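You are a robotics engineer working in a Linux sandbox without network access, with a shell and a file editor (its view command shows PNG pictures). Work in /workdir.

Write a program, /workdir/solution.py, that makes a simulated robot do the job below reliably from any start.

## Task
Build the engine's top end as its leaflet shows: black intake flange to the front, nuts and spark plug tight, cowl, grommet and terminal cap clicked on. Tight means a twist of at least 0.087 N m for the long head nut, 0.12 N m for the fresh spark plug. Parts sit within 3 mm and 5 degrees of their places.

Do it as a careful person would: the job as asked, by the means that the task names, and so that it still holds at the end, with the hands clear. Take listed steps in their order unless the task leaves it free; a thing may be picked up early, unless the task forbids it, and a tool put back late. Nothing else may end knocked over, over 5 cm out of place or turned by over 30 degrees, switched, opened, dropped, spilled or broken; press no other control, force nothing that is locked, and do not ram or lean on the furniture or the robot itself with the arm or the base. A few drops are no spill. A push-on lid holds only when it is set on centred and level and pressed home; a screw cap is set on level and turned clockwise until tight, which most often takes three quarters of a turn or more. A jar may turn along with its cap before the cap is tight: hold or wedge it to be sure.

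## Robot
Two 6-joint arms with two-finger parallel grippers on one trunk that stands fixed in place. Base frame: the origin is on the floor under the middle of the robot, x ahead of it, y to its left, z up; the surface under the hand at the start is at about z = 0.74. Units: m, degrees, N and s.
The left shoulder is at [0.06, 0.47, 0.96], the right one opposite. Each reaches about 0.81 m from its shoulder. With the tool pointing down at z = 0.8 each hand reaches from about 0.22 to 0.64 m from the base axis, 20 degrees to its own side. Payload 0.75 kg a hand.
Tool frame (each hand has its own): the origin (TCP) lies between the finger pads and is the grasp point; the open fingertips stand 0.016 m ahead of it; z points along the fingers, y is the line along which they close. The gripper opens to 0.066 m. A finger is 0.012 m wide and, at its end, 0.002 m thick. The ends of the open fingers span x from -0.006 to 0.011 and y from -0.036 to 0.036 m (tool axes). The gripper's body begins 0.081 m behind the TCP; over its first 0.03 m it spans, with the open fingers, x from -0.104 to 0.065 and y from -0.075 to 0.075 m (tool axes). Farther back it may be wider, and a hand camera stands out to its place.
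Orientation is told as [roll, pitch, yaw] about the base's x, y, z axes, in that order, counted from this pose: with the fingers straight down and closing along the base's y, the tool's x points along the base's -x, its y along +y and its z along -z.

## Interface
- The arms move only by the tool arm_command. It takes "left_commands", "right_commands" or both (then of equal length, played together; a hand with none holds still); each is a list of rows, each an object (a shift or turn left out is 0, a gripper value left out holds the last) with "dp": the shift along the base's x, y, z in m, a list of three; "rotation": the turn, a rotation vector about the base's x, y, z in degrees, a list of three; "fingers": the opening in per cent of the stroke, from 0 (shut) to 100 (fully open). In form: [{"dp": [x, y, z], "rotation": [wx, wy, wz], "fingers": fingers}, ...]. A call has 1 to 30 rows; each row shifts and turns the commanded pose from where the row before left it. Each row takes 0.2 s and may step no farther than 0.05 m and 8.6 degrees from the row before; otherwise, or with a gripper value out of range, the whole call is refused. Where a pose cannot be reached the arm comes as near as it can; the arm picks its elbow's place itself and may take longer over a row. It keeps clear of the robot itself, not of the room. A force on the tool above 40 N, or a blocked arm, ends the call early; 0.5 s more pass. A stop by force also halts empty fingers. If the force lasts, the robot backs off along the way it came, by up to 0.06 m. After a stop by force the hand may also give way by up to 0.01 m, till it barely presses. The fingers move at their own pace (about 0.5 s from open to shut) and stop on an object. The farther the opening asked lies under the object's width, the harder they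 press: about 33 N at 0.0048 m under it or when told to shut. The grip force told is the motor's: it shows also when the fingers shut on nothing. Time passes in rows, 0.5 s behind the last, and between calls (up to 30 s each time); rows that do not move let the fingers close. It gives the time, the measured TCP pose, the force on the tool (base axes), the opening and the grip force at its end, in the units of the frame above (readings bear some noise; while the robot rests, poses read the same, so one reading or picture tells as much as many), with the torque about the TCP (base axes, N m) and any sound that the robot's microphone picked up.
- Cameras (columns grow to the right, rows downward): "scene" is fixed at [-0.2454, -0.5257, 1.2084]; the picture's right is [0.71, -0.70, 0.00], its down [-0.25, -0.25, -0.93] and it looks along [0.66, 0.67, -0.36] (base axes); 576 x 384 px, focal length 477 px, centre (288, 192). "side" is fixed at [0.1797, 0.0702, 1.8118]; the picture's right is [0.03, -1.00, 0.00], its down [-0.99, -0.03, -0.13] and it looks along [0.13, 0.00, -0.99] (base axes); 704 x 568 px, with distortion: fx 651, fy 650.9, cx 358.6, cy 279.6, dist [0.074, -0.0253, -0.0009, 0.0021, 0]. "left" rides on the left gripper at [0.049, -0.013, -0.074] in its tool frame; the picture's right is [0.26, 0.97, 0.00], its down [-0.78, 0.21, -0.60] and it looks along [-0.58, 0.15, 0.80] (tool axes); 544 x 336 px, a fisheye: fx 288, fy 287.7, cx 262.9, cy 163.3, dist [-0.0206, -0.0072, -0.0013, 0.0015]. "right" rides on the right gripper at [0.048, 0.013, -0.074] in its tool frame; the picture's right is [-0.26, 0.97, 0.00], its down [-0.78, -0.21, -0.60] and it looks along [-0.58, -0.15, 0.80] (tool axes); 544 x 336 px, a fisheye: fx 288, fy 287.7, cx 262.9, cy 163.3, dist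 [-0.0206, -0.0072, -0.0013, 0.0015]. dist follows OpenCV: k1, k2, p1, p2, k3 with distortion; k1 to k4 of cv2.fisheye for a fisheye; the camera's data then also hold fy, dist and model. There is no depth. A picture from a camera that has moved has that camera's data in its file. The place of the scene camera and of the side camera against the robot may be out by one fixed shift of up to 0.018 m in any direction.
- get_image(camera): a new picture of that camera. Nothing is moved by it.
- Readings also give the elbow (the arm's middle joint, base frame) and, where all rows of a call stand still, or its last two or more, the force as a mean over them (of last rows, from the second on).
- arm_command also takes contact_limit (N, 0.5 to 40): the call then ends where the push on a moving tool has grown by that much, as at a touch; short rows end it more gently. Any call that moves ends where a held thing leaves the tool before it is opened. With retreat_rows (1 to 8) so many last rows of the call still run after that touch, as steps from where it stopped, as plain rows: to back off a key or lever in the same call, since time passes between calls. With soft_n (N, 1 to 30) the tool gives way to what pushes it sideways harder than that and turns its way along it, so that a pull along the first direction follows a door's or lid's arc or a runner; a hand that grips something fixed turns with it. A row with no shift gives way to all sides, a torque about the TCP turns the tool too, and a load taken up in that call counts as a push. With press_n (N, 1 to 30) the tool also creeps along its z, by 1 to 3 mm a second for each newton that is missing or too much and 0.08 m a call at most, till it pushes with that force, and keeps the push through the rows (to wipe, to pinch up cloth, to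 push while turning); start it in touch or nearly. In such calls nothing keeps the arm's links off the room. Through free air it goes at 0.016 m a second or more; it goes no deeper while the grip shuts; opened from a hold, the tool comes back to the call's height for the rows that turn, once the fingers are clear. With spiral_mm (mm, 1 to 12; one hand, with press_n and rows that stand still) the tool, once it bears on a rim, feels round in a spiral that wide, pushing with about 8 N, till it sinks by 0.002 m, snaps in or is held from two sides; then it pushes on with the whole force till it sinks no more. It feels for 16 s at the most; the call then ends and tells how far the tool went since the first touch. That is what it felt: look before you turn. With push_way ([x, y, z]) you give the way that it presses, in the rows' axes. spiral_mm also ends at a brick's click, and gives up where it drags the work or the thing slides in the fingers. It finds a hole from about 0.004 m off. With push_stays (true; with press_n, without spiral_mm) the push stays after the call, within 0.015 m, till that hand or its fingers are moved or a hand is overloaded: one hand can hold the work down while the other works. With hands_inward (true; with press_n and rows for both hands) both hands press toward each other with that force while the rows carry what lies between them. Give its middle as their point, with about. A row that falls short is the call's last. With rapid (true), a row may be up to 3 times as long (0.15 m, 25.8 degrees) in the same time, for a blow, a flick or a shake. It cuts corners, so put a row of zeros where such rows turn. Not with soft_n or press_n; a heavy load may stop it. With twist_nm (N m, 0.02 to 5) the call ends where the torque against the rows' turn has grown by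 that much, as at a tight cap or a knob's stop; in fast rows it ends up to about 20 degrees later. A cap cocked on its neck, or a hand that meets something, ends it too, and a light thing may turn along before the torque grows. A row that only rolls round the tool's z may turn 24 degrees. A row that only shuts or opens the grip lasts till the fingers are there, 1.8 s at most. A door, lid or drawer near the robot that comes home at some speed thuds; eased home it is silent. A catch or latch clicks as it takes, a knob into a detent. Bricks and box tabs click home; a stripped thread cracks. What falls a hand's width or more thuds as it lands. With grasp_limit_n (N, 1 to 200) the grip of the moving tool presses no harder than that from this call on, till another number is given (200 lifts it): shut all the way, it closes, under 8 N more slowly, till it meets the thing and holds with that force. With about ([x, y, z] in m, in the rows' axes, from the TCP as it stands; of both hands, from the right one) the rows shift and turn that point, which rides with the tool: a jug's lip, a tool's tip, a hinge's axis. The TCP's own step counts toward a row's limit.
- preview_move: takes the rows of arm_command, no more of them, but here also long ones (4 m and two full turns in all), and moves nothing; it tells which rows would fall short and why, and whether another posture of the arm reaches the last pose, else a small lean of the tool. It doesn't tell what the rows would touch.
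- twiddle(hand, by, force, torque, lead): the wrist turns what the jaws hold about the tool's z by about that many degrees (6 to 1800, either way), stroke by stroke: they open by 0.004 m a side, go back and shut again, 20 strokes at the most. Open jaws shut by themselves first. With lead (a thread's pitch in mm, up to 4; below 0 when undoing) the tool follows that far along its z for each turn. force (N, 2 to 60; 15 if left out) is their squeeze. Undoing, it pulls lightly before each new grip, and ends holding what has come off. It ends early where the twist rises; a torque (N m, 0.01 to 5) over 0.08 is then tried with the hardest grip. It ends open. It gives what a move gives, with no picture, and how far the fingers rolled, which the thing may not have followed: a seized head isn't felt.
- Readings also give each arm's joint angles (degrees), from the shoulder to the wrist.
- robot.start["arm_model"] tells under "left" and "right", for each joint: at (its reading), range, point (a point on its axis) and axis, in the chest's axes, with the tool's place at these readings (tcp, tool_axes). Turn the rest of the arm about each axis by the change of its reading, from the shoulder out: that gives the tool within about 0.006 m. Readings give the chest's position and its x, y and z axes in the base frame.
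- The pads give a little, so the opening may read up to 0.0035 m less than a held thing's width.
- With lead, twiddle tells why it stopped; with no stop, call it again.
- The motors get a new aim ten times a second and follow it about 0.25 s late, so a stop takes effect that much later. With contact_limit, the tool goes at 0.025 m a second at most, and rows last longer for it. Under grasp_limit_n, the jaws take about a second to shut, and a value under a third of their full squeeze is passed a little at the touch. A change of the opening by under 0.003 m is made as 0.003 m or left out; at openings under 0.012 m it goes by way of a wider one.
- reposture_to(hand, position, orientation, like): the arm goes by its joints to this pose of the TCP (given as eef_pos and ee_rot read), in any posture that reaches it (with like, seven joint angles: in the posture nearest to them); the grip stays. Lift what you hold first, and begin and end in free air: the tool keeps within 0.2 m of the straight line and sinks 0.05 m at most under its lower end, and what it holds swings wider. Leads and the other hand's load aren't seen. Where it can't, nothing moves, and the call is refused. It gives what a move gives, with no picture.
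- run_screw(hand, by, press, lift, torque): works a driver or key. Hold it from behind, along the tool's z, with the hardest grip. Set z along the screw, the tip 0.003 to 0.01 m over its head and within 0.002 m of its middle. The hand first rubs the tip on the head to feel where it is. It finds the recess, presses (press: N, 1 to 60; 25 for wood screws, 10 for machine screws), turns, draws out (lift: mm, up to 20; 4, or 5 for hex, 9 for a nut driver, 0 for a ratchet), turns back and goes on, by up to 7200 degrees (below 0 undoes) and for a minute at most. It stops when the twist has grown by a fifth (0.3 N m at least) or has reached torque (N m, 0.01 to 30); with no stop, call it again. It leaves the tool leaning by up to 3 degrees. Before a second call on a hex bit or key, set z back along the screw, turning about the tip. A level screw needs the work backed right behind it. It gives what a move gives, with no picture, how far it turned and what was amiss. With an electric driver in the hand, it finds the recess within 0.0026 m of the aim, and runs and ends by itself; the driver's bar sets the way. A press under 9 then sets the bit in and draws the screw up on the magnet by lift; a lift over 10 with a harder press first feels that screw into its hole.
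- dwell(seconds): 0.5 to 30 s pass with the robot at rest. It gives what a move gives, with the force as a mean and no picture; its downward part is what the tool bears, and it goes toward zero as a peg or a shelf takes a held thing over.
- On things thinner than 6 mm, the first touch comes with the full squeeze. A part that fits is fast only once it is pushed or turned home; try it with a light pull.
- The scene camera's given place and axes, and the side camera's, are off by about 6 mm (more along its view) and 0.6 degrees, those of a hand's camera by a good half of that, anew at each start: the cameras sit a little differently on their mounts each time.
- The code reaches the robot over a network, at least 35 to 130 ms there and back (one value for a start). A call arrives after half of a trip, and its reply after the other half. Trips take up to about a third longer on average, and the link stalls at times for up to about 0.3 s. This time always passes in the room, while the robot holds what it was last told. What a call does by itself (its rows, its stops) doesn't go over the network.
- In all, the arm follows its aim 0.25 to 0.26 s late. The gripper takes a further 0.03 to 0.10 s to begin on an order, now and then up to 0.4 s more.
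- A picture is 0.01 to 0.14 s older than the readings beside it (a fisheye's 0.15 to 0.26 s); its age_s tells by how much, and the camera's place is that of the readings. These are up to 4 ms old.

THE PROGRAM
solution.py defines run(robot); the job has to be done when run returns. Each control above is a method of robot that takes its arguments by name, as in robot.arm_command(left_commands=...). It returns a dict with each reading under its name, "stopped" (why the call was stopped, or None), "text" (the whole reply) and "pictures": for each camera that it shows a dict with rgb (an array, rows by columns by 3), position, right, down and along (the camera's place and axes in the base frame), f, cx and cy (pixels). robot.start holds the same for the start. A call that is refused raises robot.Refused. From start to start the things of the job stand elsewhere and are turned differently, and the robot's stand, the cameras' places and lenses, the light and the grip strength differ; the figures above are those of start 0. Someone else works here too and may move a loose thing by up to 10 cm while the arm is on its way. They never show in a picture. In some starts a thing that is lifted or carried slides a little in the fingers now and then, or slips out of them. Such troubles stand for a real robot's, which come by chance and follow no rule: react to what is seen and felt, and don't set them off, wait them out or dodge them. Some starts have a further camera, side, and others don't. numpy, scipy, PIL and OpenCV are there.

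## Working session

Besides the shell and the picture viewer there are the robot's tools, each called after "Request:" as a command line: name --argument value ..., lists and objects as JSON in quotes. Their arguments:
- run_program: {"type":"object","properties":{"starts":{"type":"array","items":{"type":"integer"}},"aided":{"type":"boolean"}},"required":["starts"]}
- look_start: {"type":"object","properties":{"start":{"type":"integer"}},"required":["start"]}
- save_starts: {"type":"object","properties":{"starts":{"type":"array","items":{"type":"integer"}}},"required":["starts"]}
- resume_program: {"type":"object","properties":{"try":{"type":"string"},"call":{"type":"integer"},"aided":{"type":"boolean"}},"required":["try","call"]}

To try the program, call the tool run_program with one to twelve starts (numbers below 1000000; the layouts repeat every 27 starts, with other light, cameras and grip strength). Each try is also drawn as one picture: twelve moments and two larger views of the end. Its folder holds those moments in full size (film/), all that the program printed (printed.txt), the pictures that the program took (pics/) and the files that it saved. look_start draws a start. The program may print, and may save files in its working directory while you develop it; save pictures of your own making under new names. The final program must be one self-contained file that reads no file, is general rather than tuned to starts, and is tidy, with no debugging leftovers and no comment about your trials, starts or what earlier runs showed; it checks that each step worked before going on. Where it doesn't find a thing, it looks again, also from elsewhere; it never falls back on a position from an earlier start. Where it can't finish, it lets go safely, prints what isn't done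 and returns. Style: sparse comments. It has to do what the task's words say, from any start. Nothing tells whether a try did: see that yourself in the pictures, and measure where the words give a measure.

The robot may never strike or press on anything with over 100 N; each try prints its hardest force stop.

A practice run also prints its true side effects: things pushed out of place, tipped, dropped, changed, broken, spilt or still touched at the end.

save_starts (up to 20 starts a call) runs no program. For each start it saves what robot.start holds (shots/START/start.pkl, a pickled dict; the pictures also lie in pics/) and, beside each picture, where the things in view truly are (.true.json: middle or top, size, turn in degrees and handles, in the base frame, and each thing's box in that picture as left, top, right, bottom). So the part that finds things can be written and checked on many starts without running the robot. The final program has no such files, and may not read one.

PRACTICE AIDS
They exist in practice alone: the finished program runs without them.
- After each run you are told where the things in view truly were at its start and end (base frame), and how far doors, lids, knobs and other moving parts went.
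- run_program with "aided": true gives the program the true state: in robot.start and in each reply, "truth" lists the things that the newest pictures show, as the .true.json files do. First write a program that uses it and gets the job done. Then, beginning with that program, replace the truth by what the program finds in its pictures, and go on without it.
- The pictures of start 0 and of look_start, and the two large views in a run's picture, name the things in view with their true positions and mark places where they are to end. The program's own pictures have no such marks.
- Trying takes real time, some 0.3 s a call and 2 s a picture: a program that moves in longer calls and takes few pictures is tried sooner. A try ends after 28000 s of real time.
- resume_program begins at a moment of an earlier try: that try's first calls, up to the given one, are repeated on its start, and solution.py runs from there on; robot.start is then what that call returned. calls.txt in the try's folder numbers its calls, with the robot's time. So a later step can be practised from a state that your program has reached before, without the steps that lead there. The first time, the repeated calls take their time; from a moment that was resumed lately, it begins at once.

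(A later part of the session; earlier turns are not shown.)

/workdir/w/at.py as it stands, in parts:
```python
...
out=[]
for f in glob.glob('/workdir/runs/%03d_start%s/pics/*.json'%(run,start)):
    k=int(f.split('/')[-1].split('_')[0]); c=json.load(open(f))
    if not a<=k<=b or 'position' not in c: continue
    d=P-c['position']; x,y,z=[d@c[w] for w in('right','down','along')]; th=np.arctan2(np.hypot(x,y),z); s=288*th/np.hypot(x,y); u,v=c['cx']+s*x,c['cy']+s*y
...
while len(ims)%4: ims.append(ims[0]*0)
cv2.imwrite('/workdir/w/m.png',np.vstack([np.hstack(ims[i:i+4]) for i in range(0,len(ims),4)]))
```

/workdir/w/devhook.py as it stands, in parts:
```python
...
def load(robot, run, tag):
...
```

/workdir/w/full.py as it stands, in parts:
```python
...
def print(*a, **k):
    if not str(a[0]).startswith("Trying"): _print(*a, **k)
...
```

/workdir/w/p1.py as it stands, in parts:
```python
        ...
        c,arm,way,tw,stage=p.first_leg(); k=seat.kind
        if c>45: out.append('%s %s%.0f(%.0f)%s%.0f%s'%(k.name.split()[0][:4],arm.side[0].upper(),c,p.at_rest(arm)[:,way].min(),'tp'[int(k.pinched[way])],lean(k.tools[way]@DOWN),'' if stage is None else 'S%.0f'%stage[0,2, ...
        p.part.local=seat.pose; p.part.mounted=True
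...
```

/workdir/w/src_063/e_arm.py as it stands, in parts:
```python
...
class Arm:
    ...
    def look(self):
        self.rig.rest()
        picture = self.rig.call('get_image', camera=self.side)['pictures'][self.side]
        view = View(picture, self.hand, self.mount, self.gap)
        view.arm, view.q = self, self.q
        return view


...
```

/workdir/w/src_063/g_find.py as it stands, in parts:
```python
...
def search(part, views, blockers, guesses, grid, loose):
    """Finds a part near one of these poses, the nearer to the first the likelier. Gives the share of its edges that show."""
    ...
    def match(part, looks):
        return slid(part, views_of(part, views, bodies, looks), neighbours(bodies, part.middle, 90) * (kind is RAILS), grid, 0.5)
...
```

View /workdir/w/m1.png

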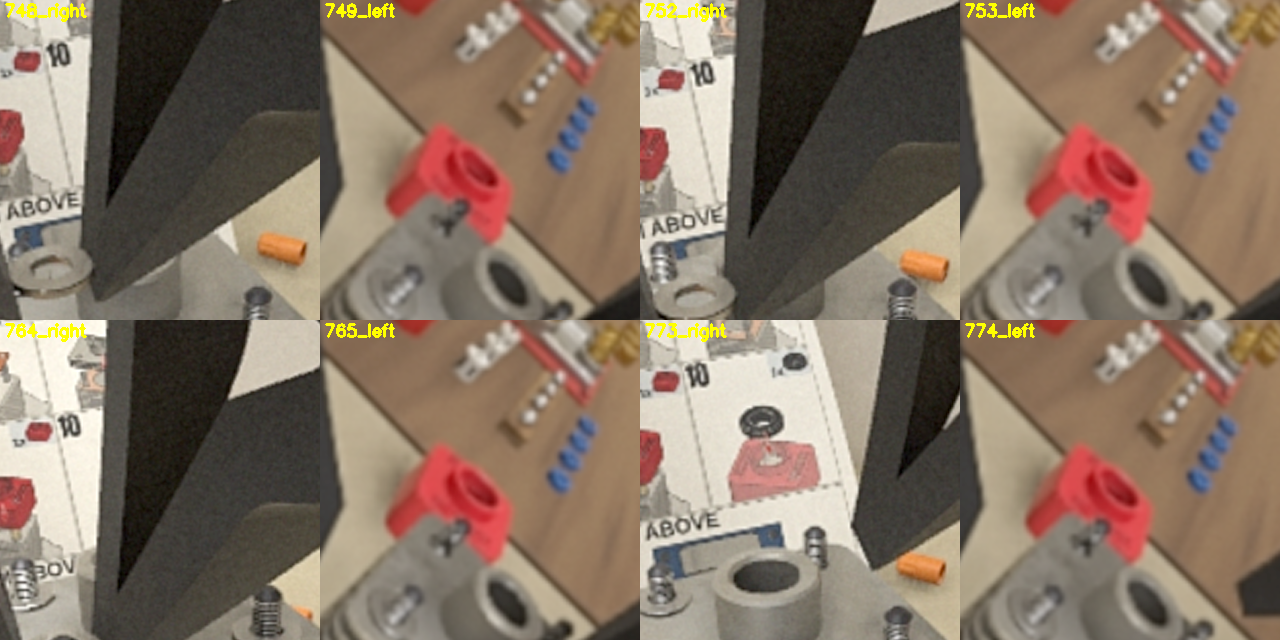

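View /workdir/runs/063_start1007/film.png

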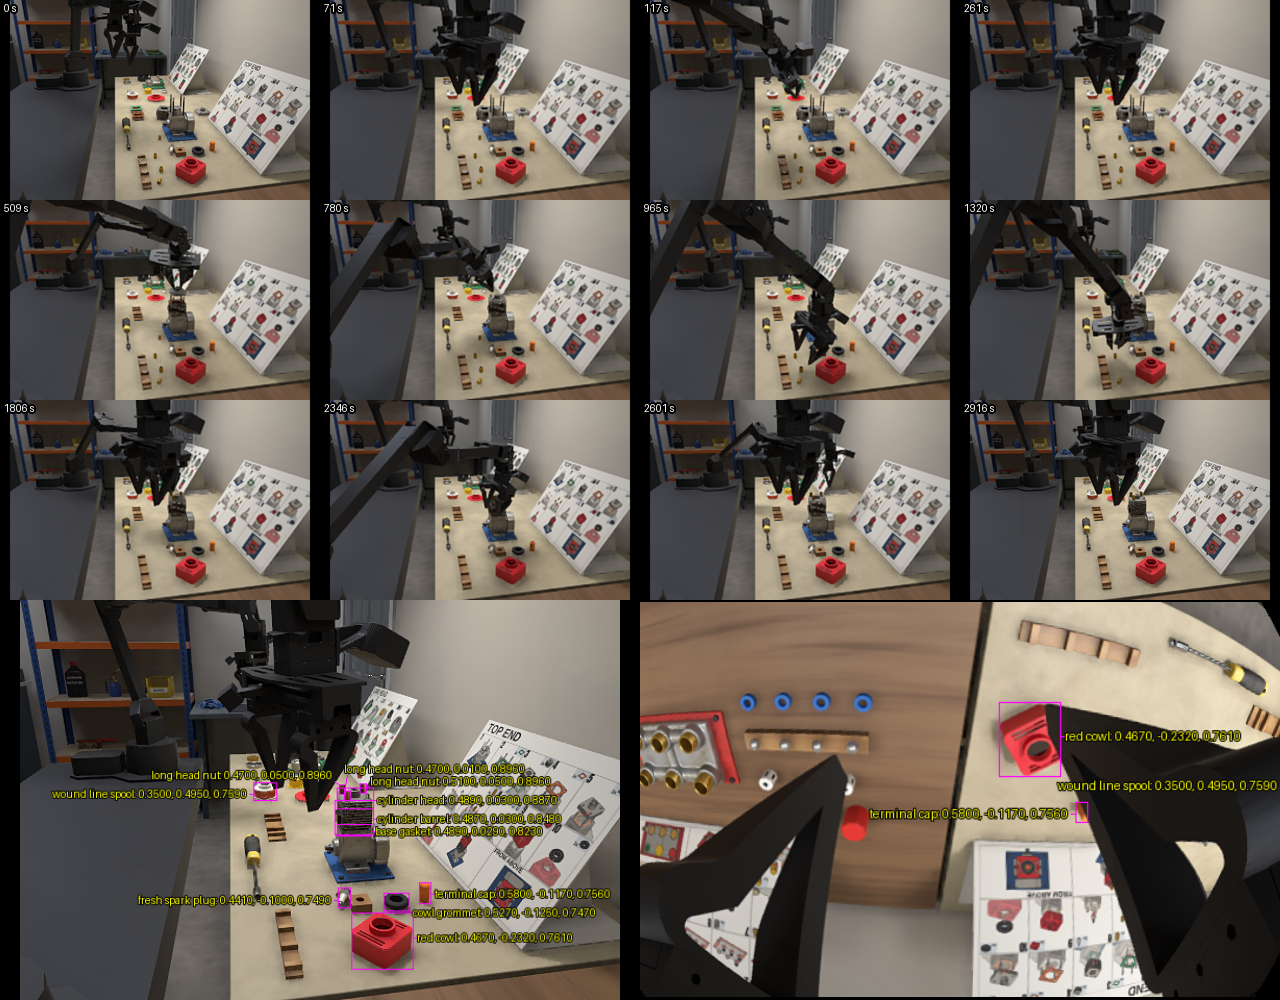

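```bash
cd /workdir && cat > w/ps.py <<'E'
# ps.py run start [from to [cols scale]]: lists pictures by call, or shows them
import sys,glob,json,cv2,numpy as np
d='/workdir/runs/%03d_start%s/'%(int(sys.argv[1]),sys.argv[2])
calls=[l.split() for l in open(d+'calls.txt') if 'get_image' in l]
pics=sorted((f for f in glob.glob(d+'pics/*.png') if int(f.split('/')[-1].split('_')[0])>0),key=lambda f:int(f.split('/')[-1].split('_')[0]))
pics=pics[len(pics)-len(calls):]; a,b=int(sys.argv[3]),int(sys.argv[4]); sel=[(c,f) for c,f in zip(calls,pics) if a<=int(c[0])<=b]
if not sys.argv[5:]:
    for c,f in sel:
        j=json.load(open(f[:-3]+'json')); print(c[0]+f.split('_')[-1][0]+'(%.0f)%s'%(float(c[1]),','.join('%.0f'%(x*100) for x in j['position'])),end=' ')
else:
    cols,s=int(sys.argv[5]),float(sys.argv[6]); ims=[]
    for c,f in sel:
        t=cv2.resize(cv2.imread(f)[::-1,::-1],None,fx=s,fy=s,interpolation=cv2.INTER_AREA if s<1 else cv2.INTER_CUBIC); t=((t/255.)**.75*255).astype(np.uint8); cv2.putText(t,c[0]+f.split('_')[-1][0],(4,16),0,.55,(0,255,255),2); ims.append(t)
    while len(ims)%cols: ims.append(ims[0]*0)
    cv2.imwrite('/workdir/w/m.png',np.vstack([np.hstack(ims[i:i+cols]) for i in range(0,len(ims),cols)]))
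E
python w/ps.py 63 1002 430 720; echo; echo; python w/ps.py 63 1007 720 1700
```

```text
430l(514)39,5,97 431r(514)53,-18,100 438l(520)39,5,100 439r(520)53,-18,100 446r(534)28,-34,88 450r(538)26,-27,90 454r(547)36,-28,84 475r(576)40,0,98 476l(577)50,20,100 480r(580)39,1,97 481l(580)50,20,100 486r(584)39,1,96 487l(585)50,20,100 494r(591)39,1,98 495l(591)50,20,100 502r(603)29,-26,87 506r(608)26,-19,90 510r(616)35,-19,86 528r(644)38,-4,99 529l(644)50,21,99 532r(647)37,-4,98 533l(647)50,21,99 538r(652)37,-3,97 539l(652)50,21,99 556l(673)35,9,97 563r(684)35,-8,97 568r(691)29,-21,88 572r(696)26,-14,90 576r(704)35,-14,85 593r(732)38,-4,100 594l(732)50,21,99 598r(735)38,-4,98 599l(735)50,21,99 604r(739)38,-4,98 605l(740)50,21,99 611r(745)37,-4,96 612l(745)50,21,99 619r(751)37,-4,98 620l(751)50,21,99 627r(776)28,-32,86 631r(782)26,-24,89 635r(802)27,-28,85 667r(841)29,-21,87 671r(846)26,-14,90 675r(854)37,-14,83 694r(885)34,6,97 695l(885)47,20,100 698r(888)34,6,96 699l(888)47,20,100 710r(898)34,6,95 711l(898)47,20,100 718r(905)34,6,97 719l(905)47,20,100 

721r(938)49,-7,95 722l(938)51,17,103 727r(942)49,-7,94 728l(943)51,17,103 735r(949)49,-7,96 736l(949)51,17,103 743r(961)38,-27,87 747r(967)36,-21,88 751r(974)37,-11,81 770r(1005)47,-3,96 771l(1005)55,22,101 775r(1008)47,-3,95 776l(1009)55,22,101 784r(1017)42,5,94 785l(1017)55,22,101 792r(1023)42,5,97 793l(1024)55,22,101 800l(1036)45,9,98 906l(1289)42,13,97 913r(1301)44,-3,97 918r(1308)38,-21,86 922r(1313)36,-14,88 926r(1318)37,-20,84 944r(1341)43,-6,98 945l(1341)52,18,101 948r(1343)43,-6,98 949l(1344)52,18,101 959r(1353)39,1,96 960l(1354)52,18,101 967r(1360)39,1,99 968l(1360)52,18,101 975r(1369)39,1,98 1079l(1630)39,9,97 1086r(1641)40,-7,97 1093l(1654)32,1,86 1097l(1658)34,3,89 1102l(1668)41,-0,91 1126r(1702)35,-33,86 1130r(1707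)35,-26,88 1134r(1718)42,-17,82 1154r(1744)46,2,101 1155l(1744)52,22,101 1158r(1747)46,2,101 1159l(1747)52,22,101 1169r(1756)45,2,100 1170l(1756)52,22,101 1177r(1763)45,2,102 1178l(1763)52,22,101 1185l(1776)43,10,100 1298l(2048)39,13,97 1305r(2059)40,-3,97 1312l(2071)42,8,101 1316l(2076)37,9,100 1323r(2086)37,-9,100 1327r(2092)43,-5,99 1334l(2108)34,-5,85 1338l(2113)34,-2,90 1342l(2123)41,0,84 1361l(2152)34,-5,85 1365l(2157)34,-2,90 1372r(2169)44,-11,97 1376r(2173)33,-3,99 1380r(2178)37,-15,100 1384r(2183)45,-14,99 1389r(2189)50,-28,91 1393r(2196)47,-25,91 1397r(2200)48,-29,91 1404l(2212)54,55,91 1408l(2217)52,59,91 1412l(2222)54,55,91 1417l(2230)32,9,102 1421l(2235)33,24,102 1425l(2240)32,34,102 1429l(2245)45,36,103 1433l(2249)44,21,102 1437l(2253)45,10,100 1441l(2258)54,29,101 1445l(2263)55,33,102 1452r(2273)34,-8,102 1456r(2278)32,-15,102 1460r(2282)33,-27,102 1464r(2287)45,-25,102 1468r(2292)45,-18,101 1472r(2296)51,-16,97 1476r(2301)48,-15,99 1480r(2305)54,-33,100 1487l(2318)41,7,96 1491l(2323)39,12,97 1498r(2334)47,-13,106 1502r(2339)33,-1,97 1506r(2343)40,-9,97 1510r(2348)41,-7,96 1515r(2373)34,-19,86 1519r(2378)32,-13,88 1524r(2384)39,-10,100 1528r(2388)26,-7,100 1532r(2392)28,-20,100 1536r(2398)38,-18,100 1543l(2408)43,7,102 1550r(2419)46,-7,100 1554r(2424)37,-0,103 1558r(2428)45,-8,101 1563r(2446)49,-28,91 1567r(2450)46,-26,91 1571r(2455)47,-29,91 1578l(2466)55,56,91 1582l(2472)52,59,91 1586l(2476)53,55,91 1591l(2482)34,59,91 1595l(2486)32,61,91 1599l(2491)32,58,91 1606r(2502)54,-13,86 1610r(2505)52,-12,88 1617l(2518)50,64,91 1621l(2523)48,66,92 1625l(2528)48,63,91 1632r(2539)44,-21,91 1636r(2543)41,-19,90 1640r(2548)43,-22,91 1647l(2559)45,57,91 1651l(2563)43,60,91 1655l(2568)43,56,91 1660l(2575)35,16,98 1664l(2579)37,30,98 1668l(2585)36,40,98 1672l(2589)49,42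,98 1676l(2594)48,28,98 1680l(2599)49,19,98 1684l(2603)53,18,98 1688l(2607)56,33,97 1692l(2612)58,38,97 1699r(2623)35,-4,96 
```

```bash
cd /workdir && python w/ps.py 63 1002 502 563 4 0.6; cp w/m.png w/m1.png; sed -n 533,556p runs/063_start1002/calls.txt | tr '\n' ';'; echo; sed -n 1102,1120p runs/063_start1007/calls.txt | tr '\n' ';'; echo;  sed -n 1342,1360p runs/063_start1007/calls.txt | tr '\n' ';'; python w/ps.py 63 1007 1090 1103 3 0.78; cp w/m.png w/a.png;  python w/ps.py 63 1007 1310 1376 4 0.585; python -c "
import cv2,numpy as np
a,b=cv2.imread('w/a.png'),cv2.imread('w/m.png'); w=min(a.shape[1],b.shape[1]); cv2.imwrite('w/m.png',np.vstack([a[:,:w],b[:,:w]]))"
```

```text
533 646.8 s get_image;534 648.1 s reposture_to;535 649.5 s reposture_to;536 650.3 s reposture_to;537 651.4 s dwell;538 651.5 s get_image;539 651.6 s get_image;540 652.8 s reposture_to;541 653.6 s reposture_to;542 655.2 s reposture_to;543 656.1 s reposture_to;544 656.9 s reposture_to;545 658.1 s reposture_to;546 659.7 s arm_command;547 660.5 s reposture_to;548 661.4 s reposture_to;549 662.2 s reposture_to;550 666.0 s arm_command;551 666.9 s reposture_to;552 667.9 s arm_command;553 671.3 s arm_command;554 672.1 s reposture_to;555 673.2 s dwell;556 673.3 s get_image;
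1102 1668.2 s get_image;1103 1670.4 s arm_command;1104 1671.3 s reposture_to;1105 1672.2 s reposture_to;1106 1673.0 s reposture_to;1107 1674.0 s reposture_to;1108 1674.8 s reposture_to;1109 1675.7 s reposture_to;1110 1676.9 s arm_command;1111 1677.8 s reposture_to;1112 1678.6 s reposture_to;1113 1679.5 s reposture_to;1114 1680.4 s reposture_to;1115 1683.9 s arm_command;1116 1685.1 s arm_command;1117 1686.0 s reposture_to;1118 1686.8 s reposture_to;1119 1687.7 s reposture_to;1120 1695.9 s arm_command;
1342 2123.3 s get_image;1343 2125.5 s arm_command;1344 2126.4 s reposture_to;1345 2127.4 s reposture_to;1346 2128.6 s reposture_to;1347 2129.6 s reposture_to;1348 2130.6 s reposture_to;1349 2131.7 s reposture_to;1350 2132.7 s reposture_to;1351 2133.7 s reposture_to;1352 2134.9 s arm_command;1353 2136.9 s arm_command;1354 2137.8 s reposture_to;1355 2138.7 s reposture_to;1356 2139.6 s reposture_to;1357 2144.4 s arm_command;1358 2150.1 s arm_command;1359 2151.0 s reposture_to;1360 2152.1 s dwell;
```

View /workdir/w/m1.png

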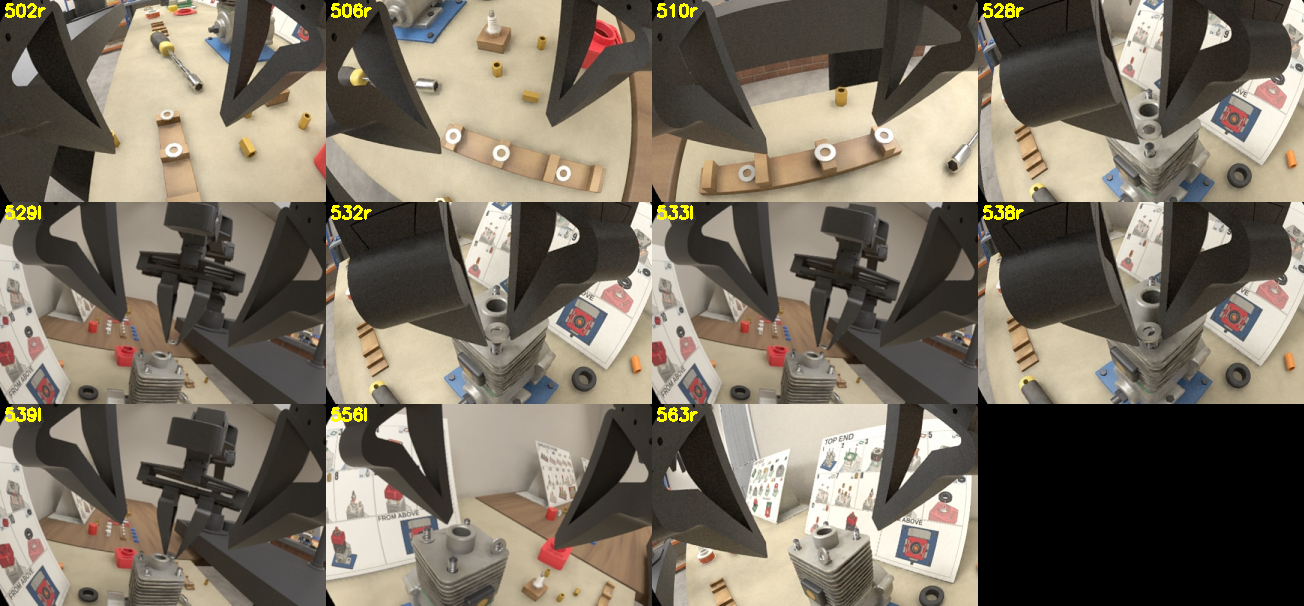

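View /workdir/w/m.png

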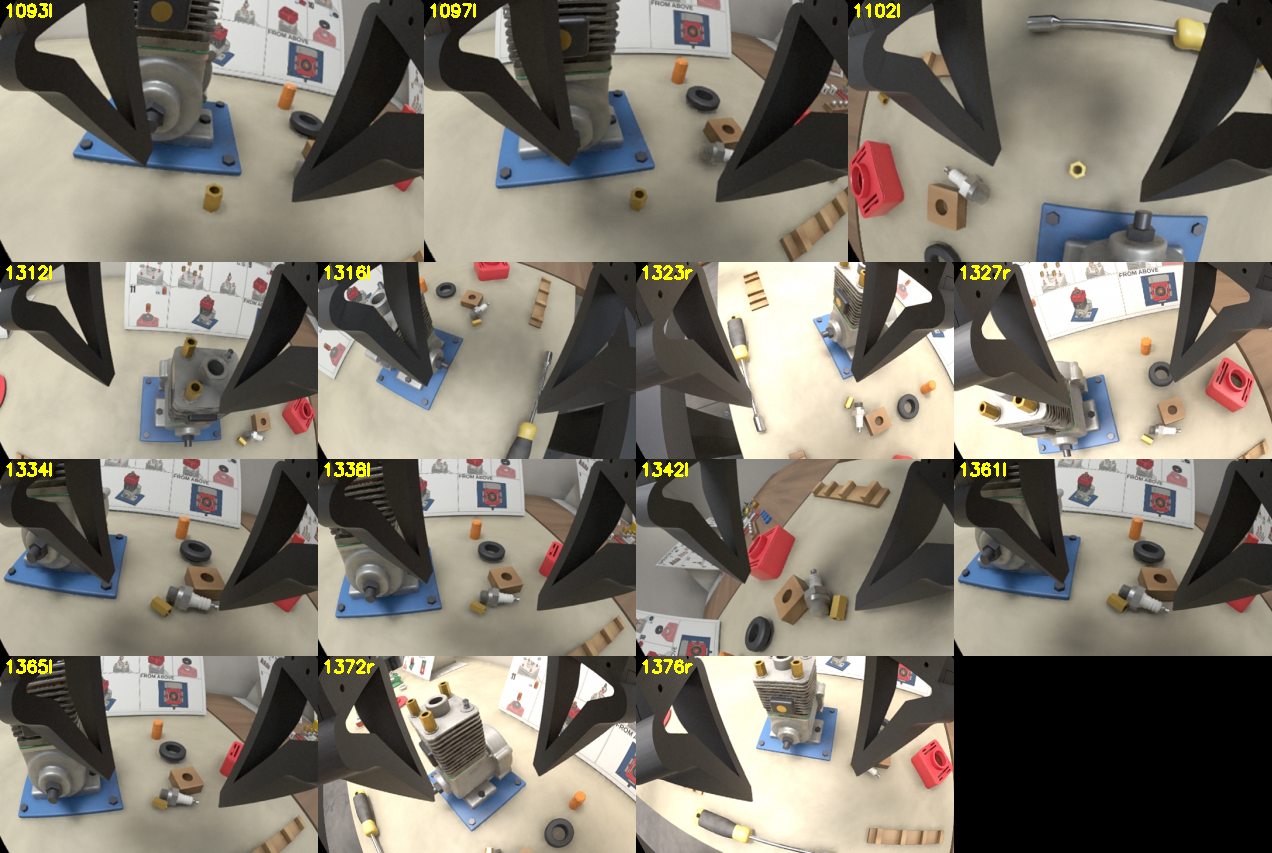

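```bash
cd /workdir && cat > w/pz2.py <<'E'
# pz2.py run start call:x,y,r ... (x, y in the turned full picture)
import sys,glob,cv2,numpy as np
d='/workdir/runs/%03d_start%s/'%(int(sys.argv[1]),sys.argv[2])
calls=[l.split()[0] for l in open(d+'calls.txt') if 'get_image' in l]
pics=sorted(glob.glob(d+'pics/*.png'),key=lambda f:int(f.split('/')[-1].split('_')[0])); P=dict(zip(calls,pics[len(pics)-len(calls):])); ims=[]
for a in sys.argv[3:]:
    c,r=a.split(':'); x,y,r=map(float,r.split(',')); s=160/r
    t=cv2.warpAffine(cv2.imread(P[c])[::-1,::-1].copy(),np.array([[s,0,160-s*x],[0,s,160-s*y]]),(320,320),flags=cv2.INTER_CUBIC); t=((t/255.)**.8*255).astype(np.uint8); cv2.putText(t,c,(4,16),0,.55,(0,255,255),2); ims.append(t)
while len(ims)%4: ims.append(ims[0]*0)
cv2.imwrite('/workdir/w/m.png',np.vstack([np.hstack(ims[i:i+4]) for i in range(0,len(ims),4)]))
E
python w/pz2.py 63 1002 532:285,225,50 533:283,250,25 538:285,222,50 539:286,255,25 556:287,243,30 563:290,250,30 593:285,235,55 594:286,250,25 604:285,225,50 605:286,255,25 611:285,225,50 612:286,255,25
```

```text
(no output)
```

View /workdir/w/m.png

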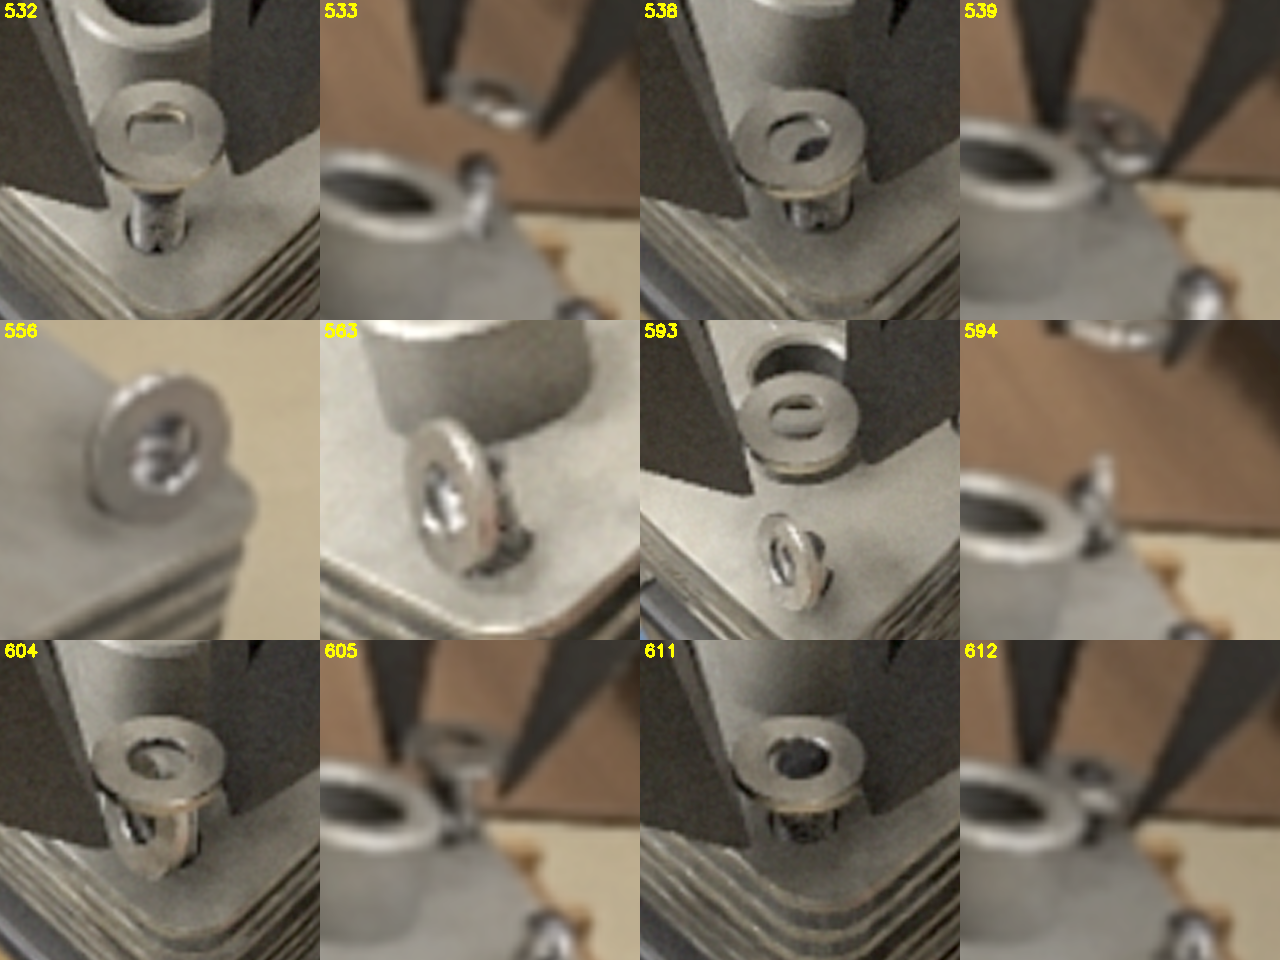

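```bash
cd /workdir && cat w/src/d_vision.py; cat w/dev.py; cat w/slips.py
```

```text
# ---------------------------------------------------------------- pictures

def sample(image, uv):
    uv = uv.astype(np.float32)
    return cv2.remap(image, uv[..., 0], uv[..., 1], cv2.INTER_CUBIC, borderMode=cv2.BORDER_REPLICATE)


class View:
    """A hand camera's picture, with the frames of the hand and the camera when it was taken."""
    BINS, PAD = 8, 70

    def __init__(self, picture, hand, mount, gap):
        self.rgb = np.ascontiguousarray(picture['rgb'])
        self.focal = np.array([picture['f'], picture.get('fy', picture['f'])])
        self.centre = np.array([picture['cx'], picture['cy']])
        self.bend = np.r_[np.asarray(picture['dist'])[3::-1], 1.0]
        self.size = np.array(self.rgb.shape[1::-1])
        self.hand, self.gap = Frame(hand), gap
        self.camera = Frame(mount, parent=self.hand)
        self.tone = cv2.GaussianBlur(np.sqrt(self.rgb.astype(np.float32) + 8) * 16, (0, 0), 0.6)
        self.clear = self.clear_of_fingers()

    @property
    def eye(self):
        return self.camera.pose[:3, 3]

    def project(self, points):
        X = carry(inverse(self.camera.pose), points)
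        r = norm(X[..., :2]) + 1e-9
        angle = np.arctan2(r, X[..., 2])
        return X[..., :2] * (angle * np.polyval(self.bend, np.minimum(angle, 1.4) ** 2) / r)[..., None] * self.focal + self.centre

    def ray(self, uv):
        x = (np.asarray(uv, float) - self.centre) / self.focal
        angle = r = norm(x)[..., None] + 1e-9
        for _ in range(5):
            angle = r / np.polyval(self.bend, angle ** 2)
        return np.concatenate([x / r * np.sin(angle), np.cos(angle)], -1) @ self.camera.pose[:3, :3].T

    def on_level(self, uv, z):
        way = self.ray(uv)
        return self.eye + way * (z - self.eye[2]) / np.minimum(way[..., 2:], -1e-3)

    @cached_property
    def tints(self):
        """Brightness, redness and blueness of each pixel as logarithms, counted from those of the table."""
        rgb = np.log(cv2.GaussianBlur(self.rgb.astype(np.float32), (0, 0), 0.8) + 6)
        v, u = np.nonzero(self.clear[::6, ::6])
        x, y, _ = self.on_level(6 * np.c_[u, v], 0).T
        table = (np.abs(x + 30) < 180) & (np.abs(y - 30) < 330)
        r, g, b = np.moveaxis(rgb - np.median(rgb[6 * v, 6 * u][table | (table.sum() < 80)], 0), -1, 0)
        return np.stack([g, r - g, b - g], -1)

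    @cached_property
    def bare(self):
        """Where the picture shows the bare table: wide, smooth patches of its colour."""
        tone = cv2.GaussianBlur(self.tone, (0, 0), 0.9)
        slope = norm(np.concatenate([cv2.Sobel(tone, -1, 1, 0), cv2.Sobel(tone, -1, 0, 1)], -1)) / 8
        light, red, blue = np.moveaxis(self.tints, -1, 0)
        smooth = self.clear & (slope < max(2.2, 3 * np.median(slope[self.clear])))
        smooth &= (np.abs(red) < 0.2) & (np.abs(blue) < 0.25) & (light > -0.9)
        smooth = cv2.morphologyEx(smooth.astype(np.uint8), cv2.MORPH_OPEN, np.ones((5, 5), np.uint8))
        labels = cv2.connectedComponents(smooth, connectivity=4)[1]
        area = np.bincount(labels.ravel())
        table = (area > 1500) & (np.abs(np.bincount(labels.ravel(), (blue - red).ravel())) < 0.12 * area)
        return cv2.dilate(table[labels] * smooth, np.ones((3, 3), np.uint8)) > 0

    def clear_of_fingers(self):
        mask = np.zeros(self.size[::-1], np.uint8)
        for solid in finger_solids(self.gap):
            a, b = solid.corners[:, None], solid.corners[None]
            points = np.concatenate([(a + t * (b - a)).reshape(-1, 3) for t in (0, 0.25, 0.5)])
            uv = self.project(carry(self.hand.pose, points))
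            cv2.fillConvexPoly(mask, cv2.convexHull(np.round(uv).astype(np.int32)), 1)
        mask = cv2.dilate(mask, np.ones((5, 5), np.uint8))
        v, u = np.indices(mask.shape)
        mask[norm((np.stack([u, v], -1) - self.centre) / self.focal) > LENS_RIM] = 1
        mask[:3] = mask[-3:] = mask[:, :3] = mask[:, -3:] = 1
        return mask == 0

    def at(self, image, uv):
        i = np.clip(np.round(uv).astype(int), 0, self.size - 1)
        return image[i[..., 1], i[..., 0]]

    def shows(self, uv):
        return self.at(self.clear, uv)

    def outline(self, body, blockers=()):
        """The body's edge points that this camera should see, as rows of point and tangent in the body's frame."""
        T = body.pose
        edges = body.shape.edges[body.shape.facing(carry(inverse(T), self.eye))]
        edges = edges[self.shows(self.project(carry(T, edges[:, :3])))]
        for other in [body] + [b for b in blockers if b is not body]:
            back = inverse(other.pose)
            edges = edges[~other.shape.hides(carry(back @ T, edges[:, :3]), carry(back, self.eye))]
        return edges[:, :6]

    def across(self, T, edges):
        """World points, their pixels, the edges' normals in the picture and the pixel shift along these per mm."""
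        P, tangent = carry(T, edges[:, :3]), edges[:, 3:6] @ T[:3, :3].T
        side = unit(np.cross(P - self.eye, tangent))
        uv, ahead, aside = self.project(np.stack([P, P + 0.1 * tangent, P + 0.1 * side]))
        normal = unit(ahead - uv)[:, ::-1] * [1, -1]
        return P, uv, normal, side * ((aside - uv) * normal).sum(1)[:, None] / 0.1

    def find_edges(self, uv, normal, reach):
        """Distance along each normal to the likeliest edge, and how much that edge counts."""
        steps = np.arange(-reach - 1, reach + 1.01, 0.5)
        line = uv[:, None] + steps[:, None] * normal[:, None]
        tangent = (normal[:, ::-1] * [1, -1])[:, None]
        a, b, c = (sample(self.tone, line + k * tangent) for k in (-1, 0, 1))
        mean = (a + b + c) / 3
        G = norm(mean[:, 2:] - mean[:, :-2])
        straight = G[:, 1:-1] > 0.9 * norm(c - a)[:, 2:-2]
        peak = (G[:, 1:-1] >= G[:, 2:]) & (G[:, 1:-1] >= G[:, :-2]) & straight
        merit = peak * np.sqrt(G[:, 1:-1]) * np.exp(-0.5 * (steps[2:-2] / (0.8 * reach)) ** 2)
        rows, i = np.arange(len(uv)), merit.argmax(1) + 1
        before, top, after = G[rows, i - 1], G[rows, i], G[rows, i + 1]
        distance = steps[i + 1] + np.clip(0.25 * (before - after) / (before - 2 * top + after - 1e-9), -0.5, 0.5)
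        return distance, (merit.max(1) > 0) * np.clip((top - 3) / 10, 0, 1)

    @cached_property
    def maps(self):
        """For each edge direction, how near every pixel is to such an edge, in per cent."""
        gx, gy = cv2.Sobel(self.tone, -1, 1, 0) / 8, cv2.Sobel(self.tone, -1, 0, 1) / 8
        xx, yy, xy = (gx * gx).sum(2), (gy * gy).sum(2), (gx * gy).sum(2)
        strength, angle = np.sqrt(xx + yy), 0.5 * np.arctan2(2 * xy, xx - yy)
        v, u = np.indices(strength.shape)
        here, step = np.stack([u, v], -1), np.stack([np.cos(angle), np.sin(angle)], -1)
        ridge = (strength >= sample(strength, here + step)) & (strength >= sample(strength, here - step))
        edge = ridge * np.clip((strength - 2.5) / 7, 0, 1) * self.clear
        maps = []
        for k in range(self.BINS):
            match = edge * np.clip(3 * np.cos(2 * angle - 2 * np.pi * k / self.BINS) - 1.6, 0, 1)
            near = cv2.GaussianBlur(cv2.dilate(match.astype(np.float32), np.ones((2, 2), np.uint8), anchor=(0, 0)), (0, 0), 0.9)
            maps.append(np.pad(100 * np.where(self.clear, near, 0.15), self.PAD, constant_values=15))
        return np.array(maps).astype(np.uint8)

    def matches(self, T, edges, shifts):
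        """How well an outline matches the picture at each of these shifts, in pixels."""
        _, uv, normal, _ = self.across(T, edges[::len(edges) // 160 + 1])
        k = np.round(np.arctan2(normal[:, 1], normal[:, 0]) / np.pi * self.BINS).astype(int) % self.BINS
        u, v = (np.clip(np.floor(uv).astype(int), 0, self.size - 1) + self.PAD).T
        du, dv = np.moveaxis(np.clip(np.round(shifts).astype(int), -self.PAD, self.PAD), -1, 0)
        _, rows, columns = self.maps.shape
        return self.maps.ravel()[((k * rows + v) * columns + u) + (dv * columns + du)[..., None]].mean(-1) / 100


def square_grid(reach, step=1.0):
    steps = step * np.arange(-int(reach / step), int(reach / step) + 1)
    return np.stack(np.meshgrid(steps, steps, indexing='ij'), -1)


def refine(pairs, free, blockers=(), reaches=(4, 3, 2, 1.5, 1.5)):
    """Moves the free frames till, for each pair of a view and a body, the body's edges lie on the picture's.

    free maps a frame to (expected pose, spread of its six nudges). Gives the share of each body's edge
    points that each view confirms, with their number, and the information that the pictures hold.
    """
    frames = list(free)
    bodies = list(dict.fromkeys([body for _, body in pairs] + list(blockers)))
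    support = {}
    for step, reach in enumerate(reaches):
        if step % 2 == 0:
            outlines = {(view, body): view.outline(body, bodies) for view, body in pairs}
        H, g = np.zeros((6 * len(frames),) * 2), np.zeros(6 * len(frames))
        for (view, body), edges in outlines.items():
            support[view, body] = 0.0, len(edges)
            if len(edges) < 4:
                continue
            P, uv, normal, slope = view.across(body.pose, edges)
            distance, trust = view.find_edges(uv, normal, reach)
            J = np.zeros((len(P), len(g)))
            for i, frame in enumerate(frames):
                sign = (frame in body.chain()) - (frame in view.camera.chain())
                if sign:
                    axes = frame.parent.pose[:3, :3] if frame.parent else np.eye(3)
                    J[:, 6 * i:6 * i + 6] = sign * np.c_[np.radians(np.cross(P - frame.pose[:3, 3], slope)) @ axes, slope @ axes]
            weight = trust / (1 + (distance / (0.3 * reach)) ** 2) / (0.4 * reach) ** 2
            H += J.T @ (J * weight[:, None])
            g += J.T @ (weight * distance)
            support[view, body] = np.mean((trust > 0.15) & (np.abs(distance) < 0.8)), len(edges)
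        if frames:
            prior = np.concatenate([np.asarray(free[f][1], float) ** -2 for f in frames])
            drift = np.concatenate([offset(f.local, free[f][0]) for f in frames])
            d = np.linalg.solve(H + np.diag(prior), g - prior * drift)
            for i, frame in enumerate(frames):
                frame.local = nudged(frame.local, d[6 * i:6 * i + 6])
    return support, H


def spread(degrees, mm):
    return np.r_[np.broadcast_to(degrees, 3), np.broadcast_to(mm, 3)]


def share(support):
    shares, counts = np.reshape(list(support.values()), (-1, 2)).T
    return shares @ counts / max(counts.sum(), 40)
import glob,pickle,sys,os,time
sys.path.insert(0,'/workdir/w')
for f in sorted(glob.glob('/workdir/w/src/[a-y]_*.py')): exec(compile(open(f).read(),f,'exec'))
from mont import mont
np.set_printoptions(precision=2,suppress=True,linewidth=200)
def rpy_pose(p,rpy):
    T=np.eye(4); T[:3,:3]=Rotation.from_euler('xyz',rpy,degrees=True).as_matrix(); T=T@DOWN; T[:3,3]=np.array(p)*1e3; return T
def cam_pose(p):
    T=np.eye(4); T[:3,:3]=Rotation.from_matrix(np.c_[p['right'],p['down'],p['along']]).as_matrix(); T[:3,3]=np.array(p['position'])*1e3; return T
def old(run,i,start='*'):
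    f=sorted(glob.glob('/workdir/runs/%03d_start%s/%02d_*.pkl'%(run,start,i)))[0]; r=pickle.load(open(f,'rb')); h=list(r['pictures'])[0]; p=r['pictures'][h]
    T=rpy_pose(r[h+'_eef_pos'],r[h+'_ee_rot']); v=View(p,T,inverse(T)@cam_pose(p),r[h+'_finger_gap']*1e3); v.r=r; v.h=h; v.read=T; v.p=p; v.name='%d_%d'%(run,i); return v
def drawv(v,bodies,size=500,blockers=(),pad=15,gamma=1.,box=None,dots=True):
    U=[];C=[]
    for b in bodies:
        e=v.outline(b,list(bodies)+list(blockers))
        if len(e):
            P,uv,n,_=v.across(b.pose,e); d,t=v.find_edges(uv,n,1.5); U.append(uv); C.append((t>.15)&(abs(d)<.8))
    if not U: U=[np.array([[0,0],[543,335.]])]; C=[np.zeros(2,bool)]
    uv=np.concatenate(U); ok=np.concatenate(C); c=uv if box is None else v.project(box)
    x0,y0=np.clip(c.min(0)-pad,0,[500,290]).astype(int); x1,y1=np.clip(c.max(0)+pad,[x0+20,y0+20],[544,336]).astype(int)
    s=size/max(x1-x0,y1-y0); a=v.rgb[y0:y1,x0:x1,::-1]
    if gamma!=1: a=((a/255.)**gamma*255).astype(np.uint8)
    a=cv2.resize(a,None,fx=s,fy=s,interpolation=cv2.INTER_CUBIC)
    if dots:
      for p,k in zip(uv,ok): cv2.circle(a,tuple(int(x) for x in ((p-[x0,y0]+.5)*s-.5)*16),18,(0,255,0) if k else (255,0,255),-1,cv2.LINE_AA,4)
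    return np.ascontiguousarray(a[::-1,::-1])
def fitshape(make,par,names,pairs,free,reaches=(4,3,2,2,1.5,1.5),blockers=lambda v:(),pri=3.):
    """pairs: (view, body); make(par,view)->Shape"""
    frames=list(free); nf=len(names); p0=dict(par)
    for reach in reaches:
        N=nf+6*len(frames); H=np.zeros((N,N)); g=np.zeros(N); cache={}; res=[]
        for v,b in pairs:
            key=v.gap if getattr(make,'gap',0) else 0
            if key not in cache:
                s0=make(par,v); D=[]
                for n in names:
                    for eps in (1e-3,-1e-3):
                        s1=make({**par,n:par[n]+eps},v)
                        if s1.edges.shape==s0.edges.shape and abs(s1.edges[:,:3]-s0.edges[:,:3]).max()<.3: break
                    D.append((s1.edges[:,:3]-s0.edges[:,:3])/eps if s1.edges.shape==s0.edges.shape else 0*s0.edges[:,:3])
                s0.edges=np.c_[s0.edges,np.arange(len(s0.edges))]; cache[key]=s0,np.array(D).reshape(nf,len(s0.edges),3)
            s0,D=cache[key]; b.shape=s0; T=b.pose
            e=s0.edges[s0.facing(carry(inverse(T),v.eye))]; e=e[v.shows(v.project(carry(T,e[:,:3])))]
            for o in [b]+list(blockers(v)):
                k=inverse(o.pose); e=e[~o.shape.hides(carry(k@T,e[:,:3]),carry(k,v.eye))]
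            if len(e)<4: continue
            P,uv,n,sl=v.across(T,e); d,t=v.find_edges(uv,n,reach); J=np.zeros((len(P),N)); i=e[:,-1].astype(int)
            J[:,:nf]=((D[:,i]@T[:3,:3].T)*sl).sum(2).T
            for k,f in enumerate(frames):
                sg=(f in b.chain())-(f in v.camera.chain())
                if sg:
                    A=f.parent.pose[:3,:3] if f.parent else np.eye(3); J[:,nf+6*k:nf+6*k+6]=sg*np.c_[np.radians(np.cross(P-f.pose[:3,3],sl))@A,sl@A]
            w=t/(1+(d/(.3*reach))**2)/(.4*reach)**2; c=np.flatnonzero(abs(J).sum(0)); H[np.ix_(c,c)]+=J[:,c].T@(J[:,c]*w[:,None]); g+=J.T@(w*d); res.append(abs(d[t>.3])); v.sup=np.mean((t>.15)&(abs(d)<.8))
        pr=np.concatenate([np.full(nf,pri**-2.)]+[np.asarray(free[f][1],float)**-2 for f in frames]); dr=np.concatenate([[par[n]-p0[n] for n in names]]+[offset(f.local,free[f][0]) for f in frames])
        x=np.linalg.solve(H+np.diag(pr),g-pr*dr)
        for i,n in enumerate(names): par[n]+=x[i]
        for k,f in enumerate(frames): f.local=nudged(f.local,x[nf+6*k:nf+6*k+6])
    C=np.linalg.inv(H+np.diag(pr))
    print(' '.join('%s=%.2f(%.2f)'%(n,par[n],C[i,i]**.5) for i,n in enumerate(names)),'| med %.3f'%np.median(np.concatenate(res)),'sup %.2f'%np.mean([v.sup for v,b in pairs if hasattr(v,'sup')]))
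def nv(run,start,i):
    d='/workdir/runs/%03d_start%d/v%04d'%(run,start,i); r=pickle.load(open(d+'.pkl','rb')); p=dict(r['pic']); p['rgb']=cv2.imread(d+'.png')[:,:,::-1]
    v=View(p,r['hand'],r['mount'],r['gap']); v.r=r; v.q=r['q']; v.side=r['side']; v.n=i; return v
def crop(v,P,R,size=450,gamma=.75):
    c=v.project(np.array(P,float)); s=size/2/(R*288/norm(np.array(P)-v.eye))
    A=np.array([[-s,0,size/2+s*c[0]],[0,-s,size/2+s*c[1]]]); a=cv2.warpAffine(np.ascontiguousarray(v.rgb[:,:,::-1]),A,(size,size),flags=cv2.INTER_CUBIC)
    return ((a/255.)**gamma*255).astype(np.uint8),A
def over(v,P,R,bodies,size=450,gamma=.75):
    a,A=crop(v,P,R,size,gamma)
    for b in bodies:
        e=v.outline(b,bodies)
        if len(e):
            _,uv,n,_=v.across(b.pose,e); d,t=v.find_edges(uv,n,1.5)
            for p,k in zip(uv,(t>.15)&(abs(d)<.8)): cv2.circle(a,tuple(int(x) for x in (A@np.r_[p,1])*16),16,(0,255,0) if k else (255,0,255),-1,cv2.LINE_AA,4)
    return a
NAMED = dict(base=BASE_GASKET, barrel=BARREL, copper=COPPER_GASKET, head=HEAD, washer=WASHER, nut=NUT, plug=PLUG, cowl=COWL, grommet=GROMMET, cap=CAP)
def st(run,start,tag):
    S=pickle.load(open('/workdir/runs/%03d_start%d/%s.state'%(run,start,tag),'rb')); out=[]
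    for n,T,m,h in S['parts']:
        p=Part([k for k in KINDS if k.name==n][0],T); p.mounted=m; p.side=h; out.append(p)
    return out
class Fake:
    def __init__(s): s.start={}
    def put(s,side,q,gap=66.):
        T=shift(60,470 if side=='left' else -470,960)@links(q)[2]
        s.start.update({side+'_eef_pos':T[:3,3]/1e3,side+'_ee_rot':Rotation.from_matrix((T@DOWN)[:3,:3]).as_euler('xyz',degrees=True),side+'_finger_gap':gap/1e3,side+'_force':[0,0,0]})
def offline(run,start,tag):
    global START,ORIGIN,log,DEV
    src=open('/workdir/w/devhook.py').read(); DEV={}; START=start; log=lambda *a:print(*a)
    exec(src[src.index('LAY='):src.index('START =')],globals()); ORIGIN=np.array([440+LAY[start%27][0],30+LAY[start%27][1],740.])
    exec(src[src.index('NAMED = '):src.index('def shot(')],globals())
    f=Fake(); S=pickle.load(open('/workdir/runs/%03d_start%d/%s.state'%(run,start,tag),'rb'))
    for side,c in zip(('left','right'),S['arms']): f.put(side,c['command'])
    globals()['shot']=lambda *a,**k:None
    return load(f,run,tag)
SURV={s:(34 if s<=116 else 35 if s in(118,119,120,121,123,125) else 36) for s in range(108,135)}
def survey(start):
    run=SURV[start]; out=[]
    for l in open('/workdir/runs/%03d_start%d/log.txt'%(run,start)):
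        if ' survey ' in l and 'SAVED' not in l:
            a,b=l.split()[2:4]; out+=[nv(run,start,i) for i in range(int(a),int(b))]
    b=offline(run,start,'survey')
    for v in out: v.arm=getattr(b.rig,v.side); v.hand.local=v.arm.calibration.hand(v.q)
    return b,out
import sys,glob,re; sys.path.insert(0,'/workdir/w')
from tc import *
run=int(sys.argv[1])
for d in sorted(glob.glob('/workdir/runs/%03d_start*'%run)):
    s=int(d.split('start')[-1]); T={e['call']:e for e in trace(run,s)}; g=None
    for l in open(d+'/log.txt'):
        m=re.match(r'\[(\d+)\|',l)
        if not m: continue
        c=int(m[1])
        if ' gap ' in l and ' for ' in l: g=c
        if 'slipped' in l:
            e=T[c]; p=T[max(k for k in T if k<c)]; f=lambda e:(e['hand']@[3,0,16.75,1])[:3].round().astype(int)
            print(s,c,l.split()[3],'+%d'%(c-g),e['name'][:3],len(e['rows']),f(p),'->',f(e),'gap %.1f->%.1f'%(p['gap'],e['gap']),str(e['stopped'])[8:18])
```

```bash
cd /workdir && cat > w/ws.py <<'E'
import glob,re,sys,collections,numpy as np
kind=sys.argv[1]; C=collections.Counter(); L=[]; bad=[]
for d in sorted(glob.glob('/workdir/runs/0[56][0-9]_start*')):
    run=int(d.split('/')[-1][:3])
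    if run<int(sys.argv[2]): continue
    try: t=open(d+'/log.txt').read()
    except: continue
    for blk in re.split(r'(?=\[\d+\|\d+\] === )',t):
        if not re.match(r'\S+ === deliver \d+ '+kind,blk) or 'hover 0' not in blk: continue
        blk=blk.split('best tool')[0]
        n=blk.count('] hover'); tr=re.search(r'TROUBLE (.*)',blk); C[n,tr and tr[1][:40]]+=1
        m=re.search(r'hover 0\n\S+ land (\d) \[(.*?)\] \[(.*?)\] q2 (\d+) lively (\S+)',blk)
        if m: L.append(np.r_[n,np.array(m[2].split(),float),np.array(m[3].split(),float),float(m[4]),float(m[5]),int(m[1])])
        if n>1 or tr: bad.append((run,d.split('start')[-1],blk[1:blk.index('|')],n,tr and tr[1][:30],m and m[3]))
print(sorted(C.items(),key=str)); L=np.array(L); r=np.hypot(L[:,4],L[:,5]); print('miss pct',np.percentile(r,[50,80,90,95,99]).round(2),'mean',L[:,4:7].mean(0).round(2),'sd',L[:,4:7].std(0).round(2))
for b in bad: print(*b)
E
python w/ws.py washer 52; python w/ws.py nut 52 | head -2
```

```text
[((1, 'the washer does not show in the fingers'), 1), ((1, 'the washer has turned in the fingers '), 1), ((1, 'the washer is not on its seat'), 1), ((1, None), 164), ((2, None), 9), ((3, None), 2), ((8, 'the washer does not go on '), 1)]
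miss pct [0.42 0.67 1.03 1.58 2.19] mean [0.12 0.06 0.52] sd [0.47 0.48 1.26]
56 279 551 2 None -0.4  1.7  3.9
56 281 589 2 None -0.2 -2.   2.8
56 287 509 2 None 1.6 0.1 2.3
57 301 645 2 None  1.8 -0.3  4.9
57 301 720 2 None  0.9 -0.1  3.1
57 311 464 2 None 1.3 0.2 3.9
58 328 1030 2 None -0.5  2.1  4.5
58 342 908 1 the washer does not show in th -0.2 -0.1  0. 
58 344 636 1 the washer is not on its seat -0.1 -0.   0.9
59 504 617 2 None  2.1 -0.3  5.2
59 505 503 3 None -1.   2.1  3.7
59 515 560 1 the washer has turned in the f 0.5 0.  2.4
59 530 498 8 the washer does not go on  1.3 1.3 5.8
59 530 700 2 None  2.1 -0.9  3.7
61 584 811 3 None 0.5 1.  3.7
[((1, 'hem ^^^^^^^^^^^^^^^^^^^'), 2), ((1, 'the nut is not on its seat '), 1), ((1, None), 175), ((7, None), 1), ((8, 'the nut does not go on '), 1)]
miss pct [0.36 0.54 0.73 0.91 1.44] mean [0.16 0.05 2.34] sd [0.31 0.36 0.73]
```

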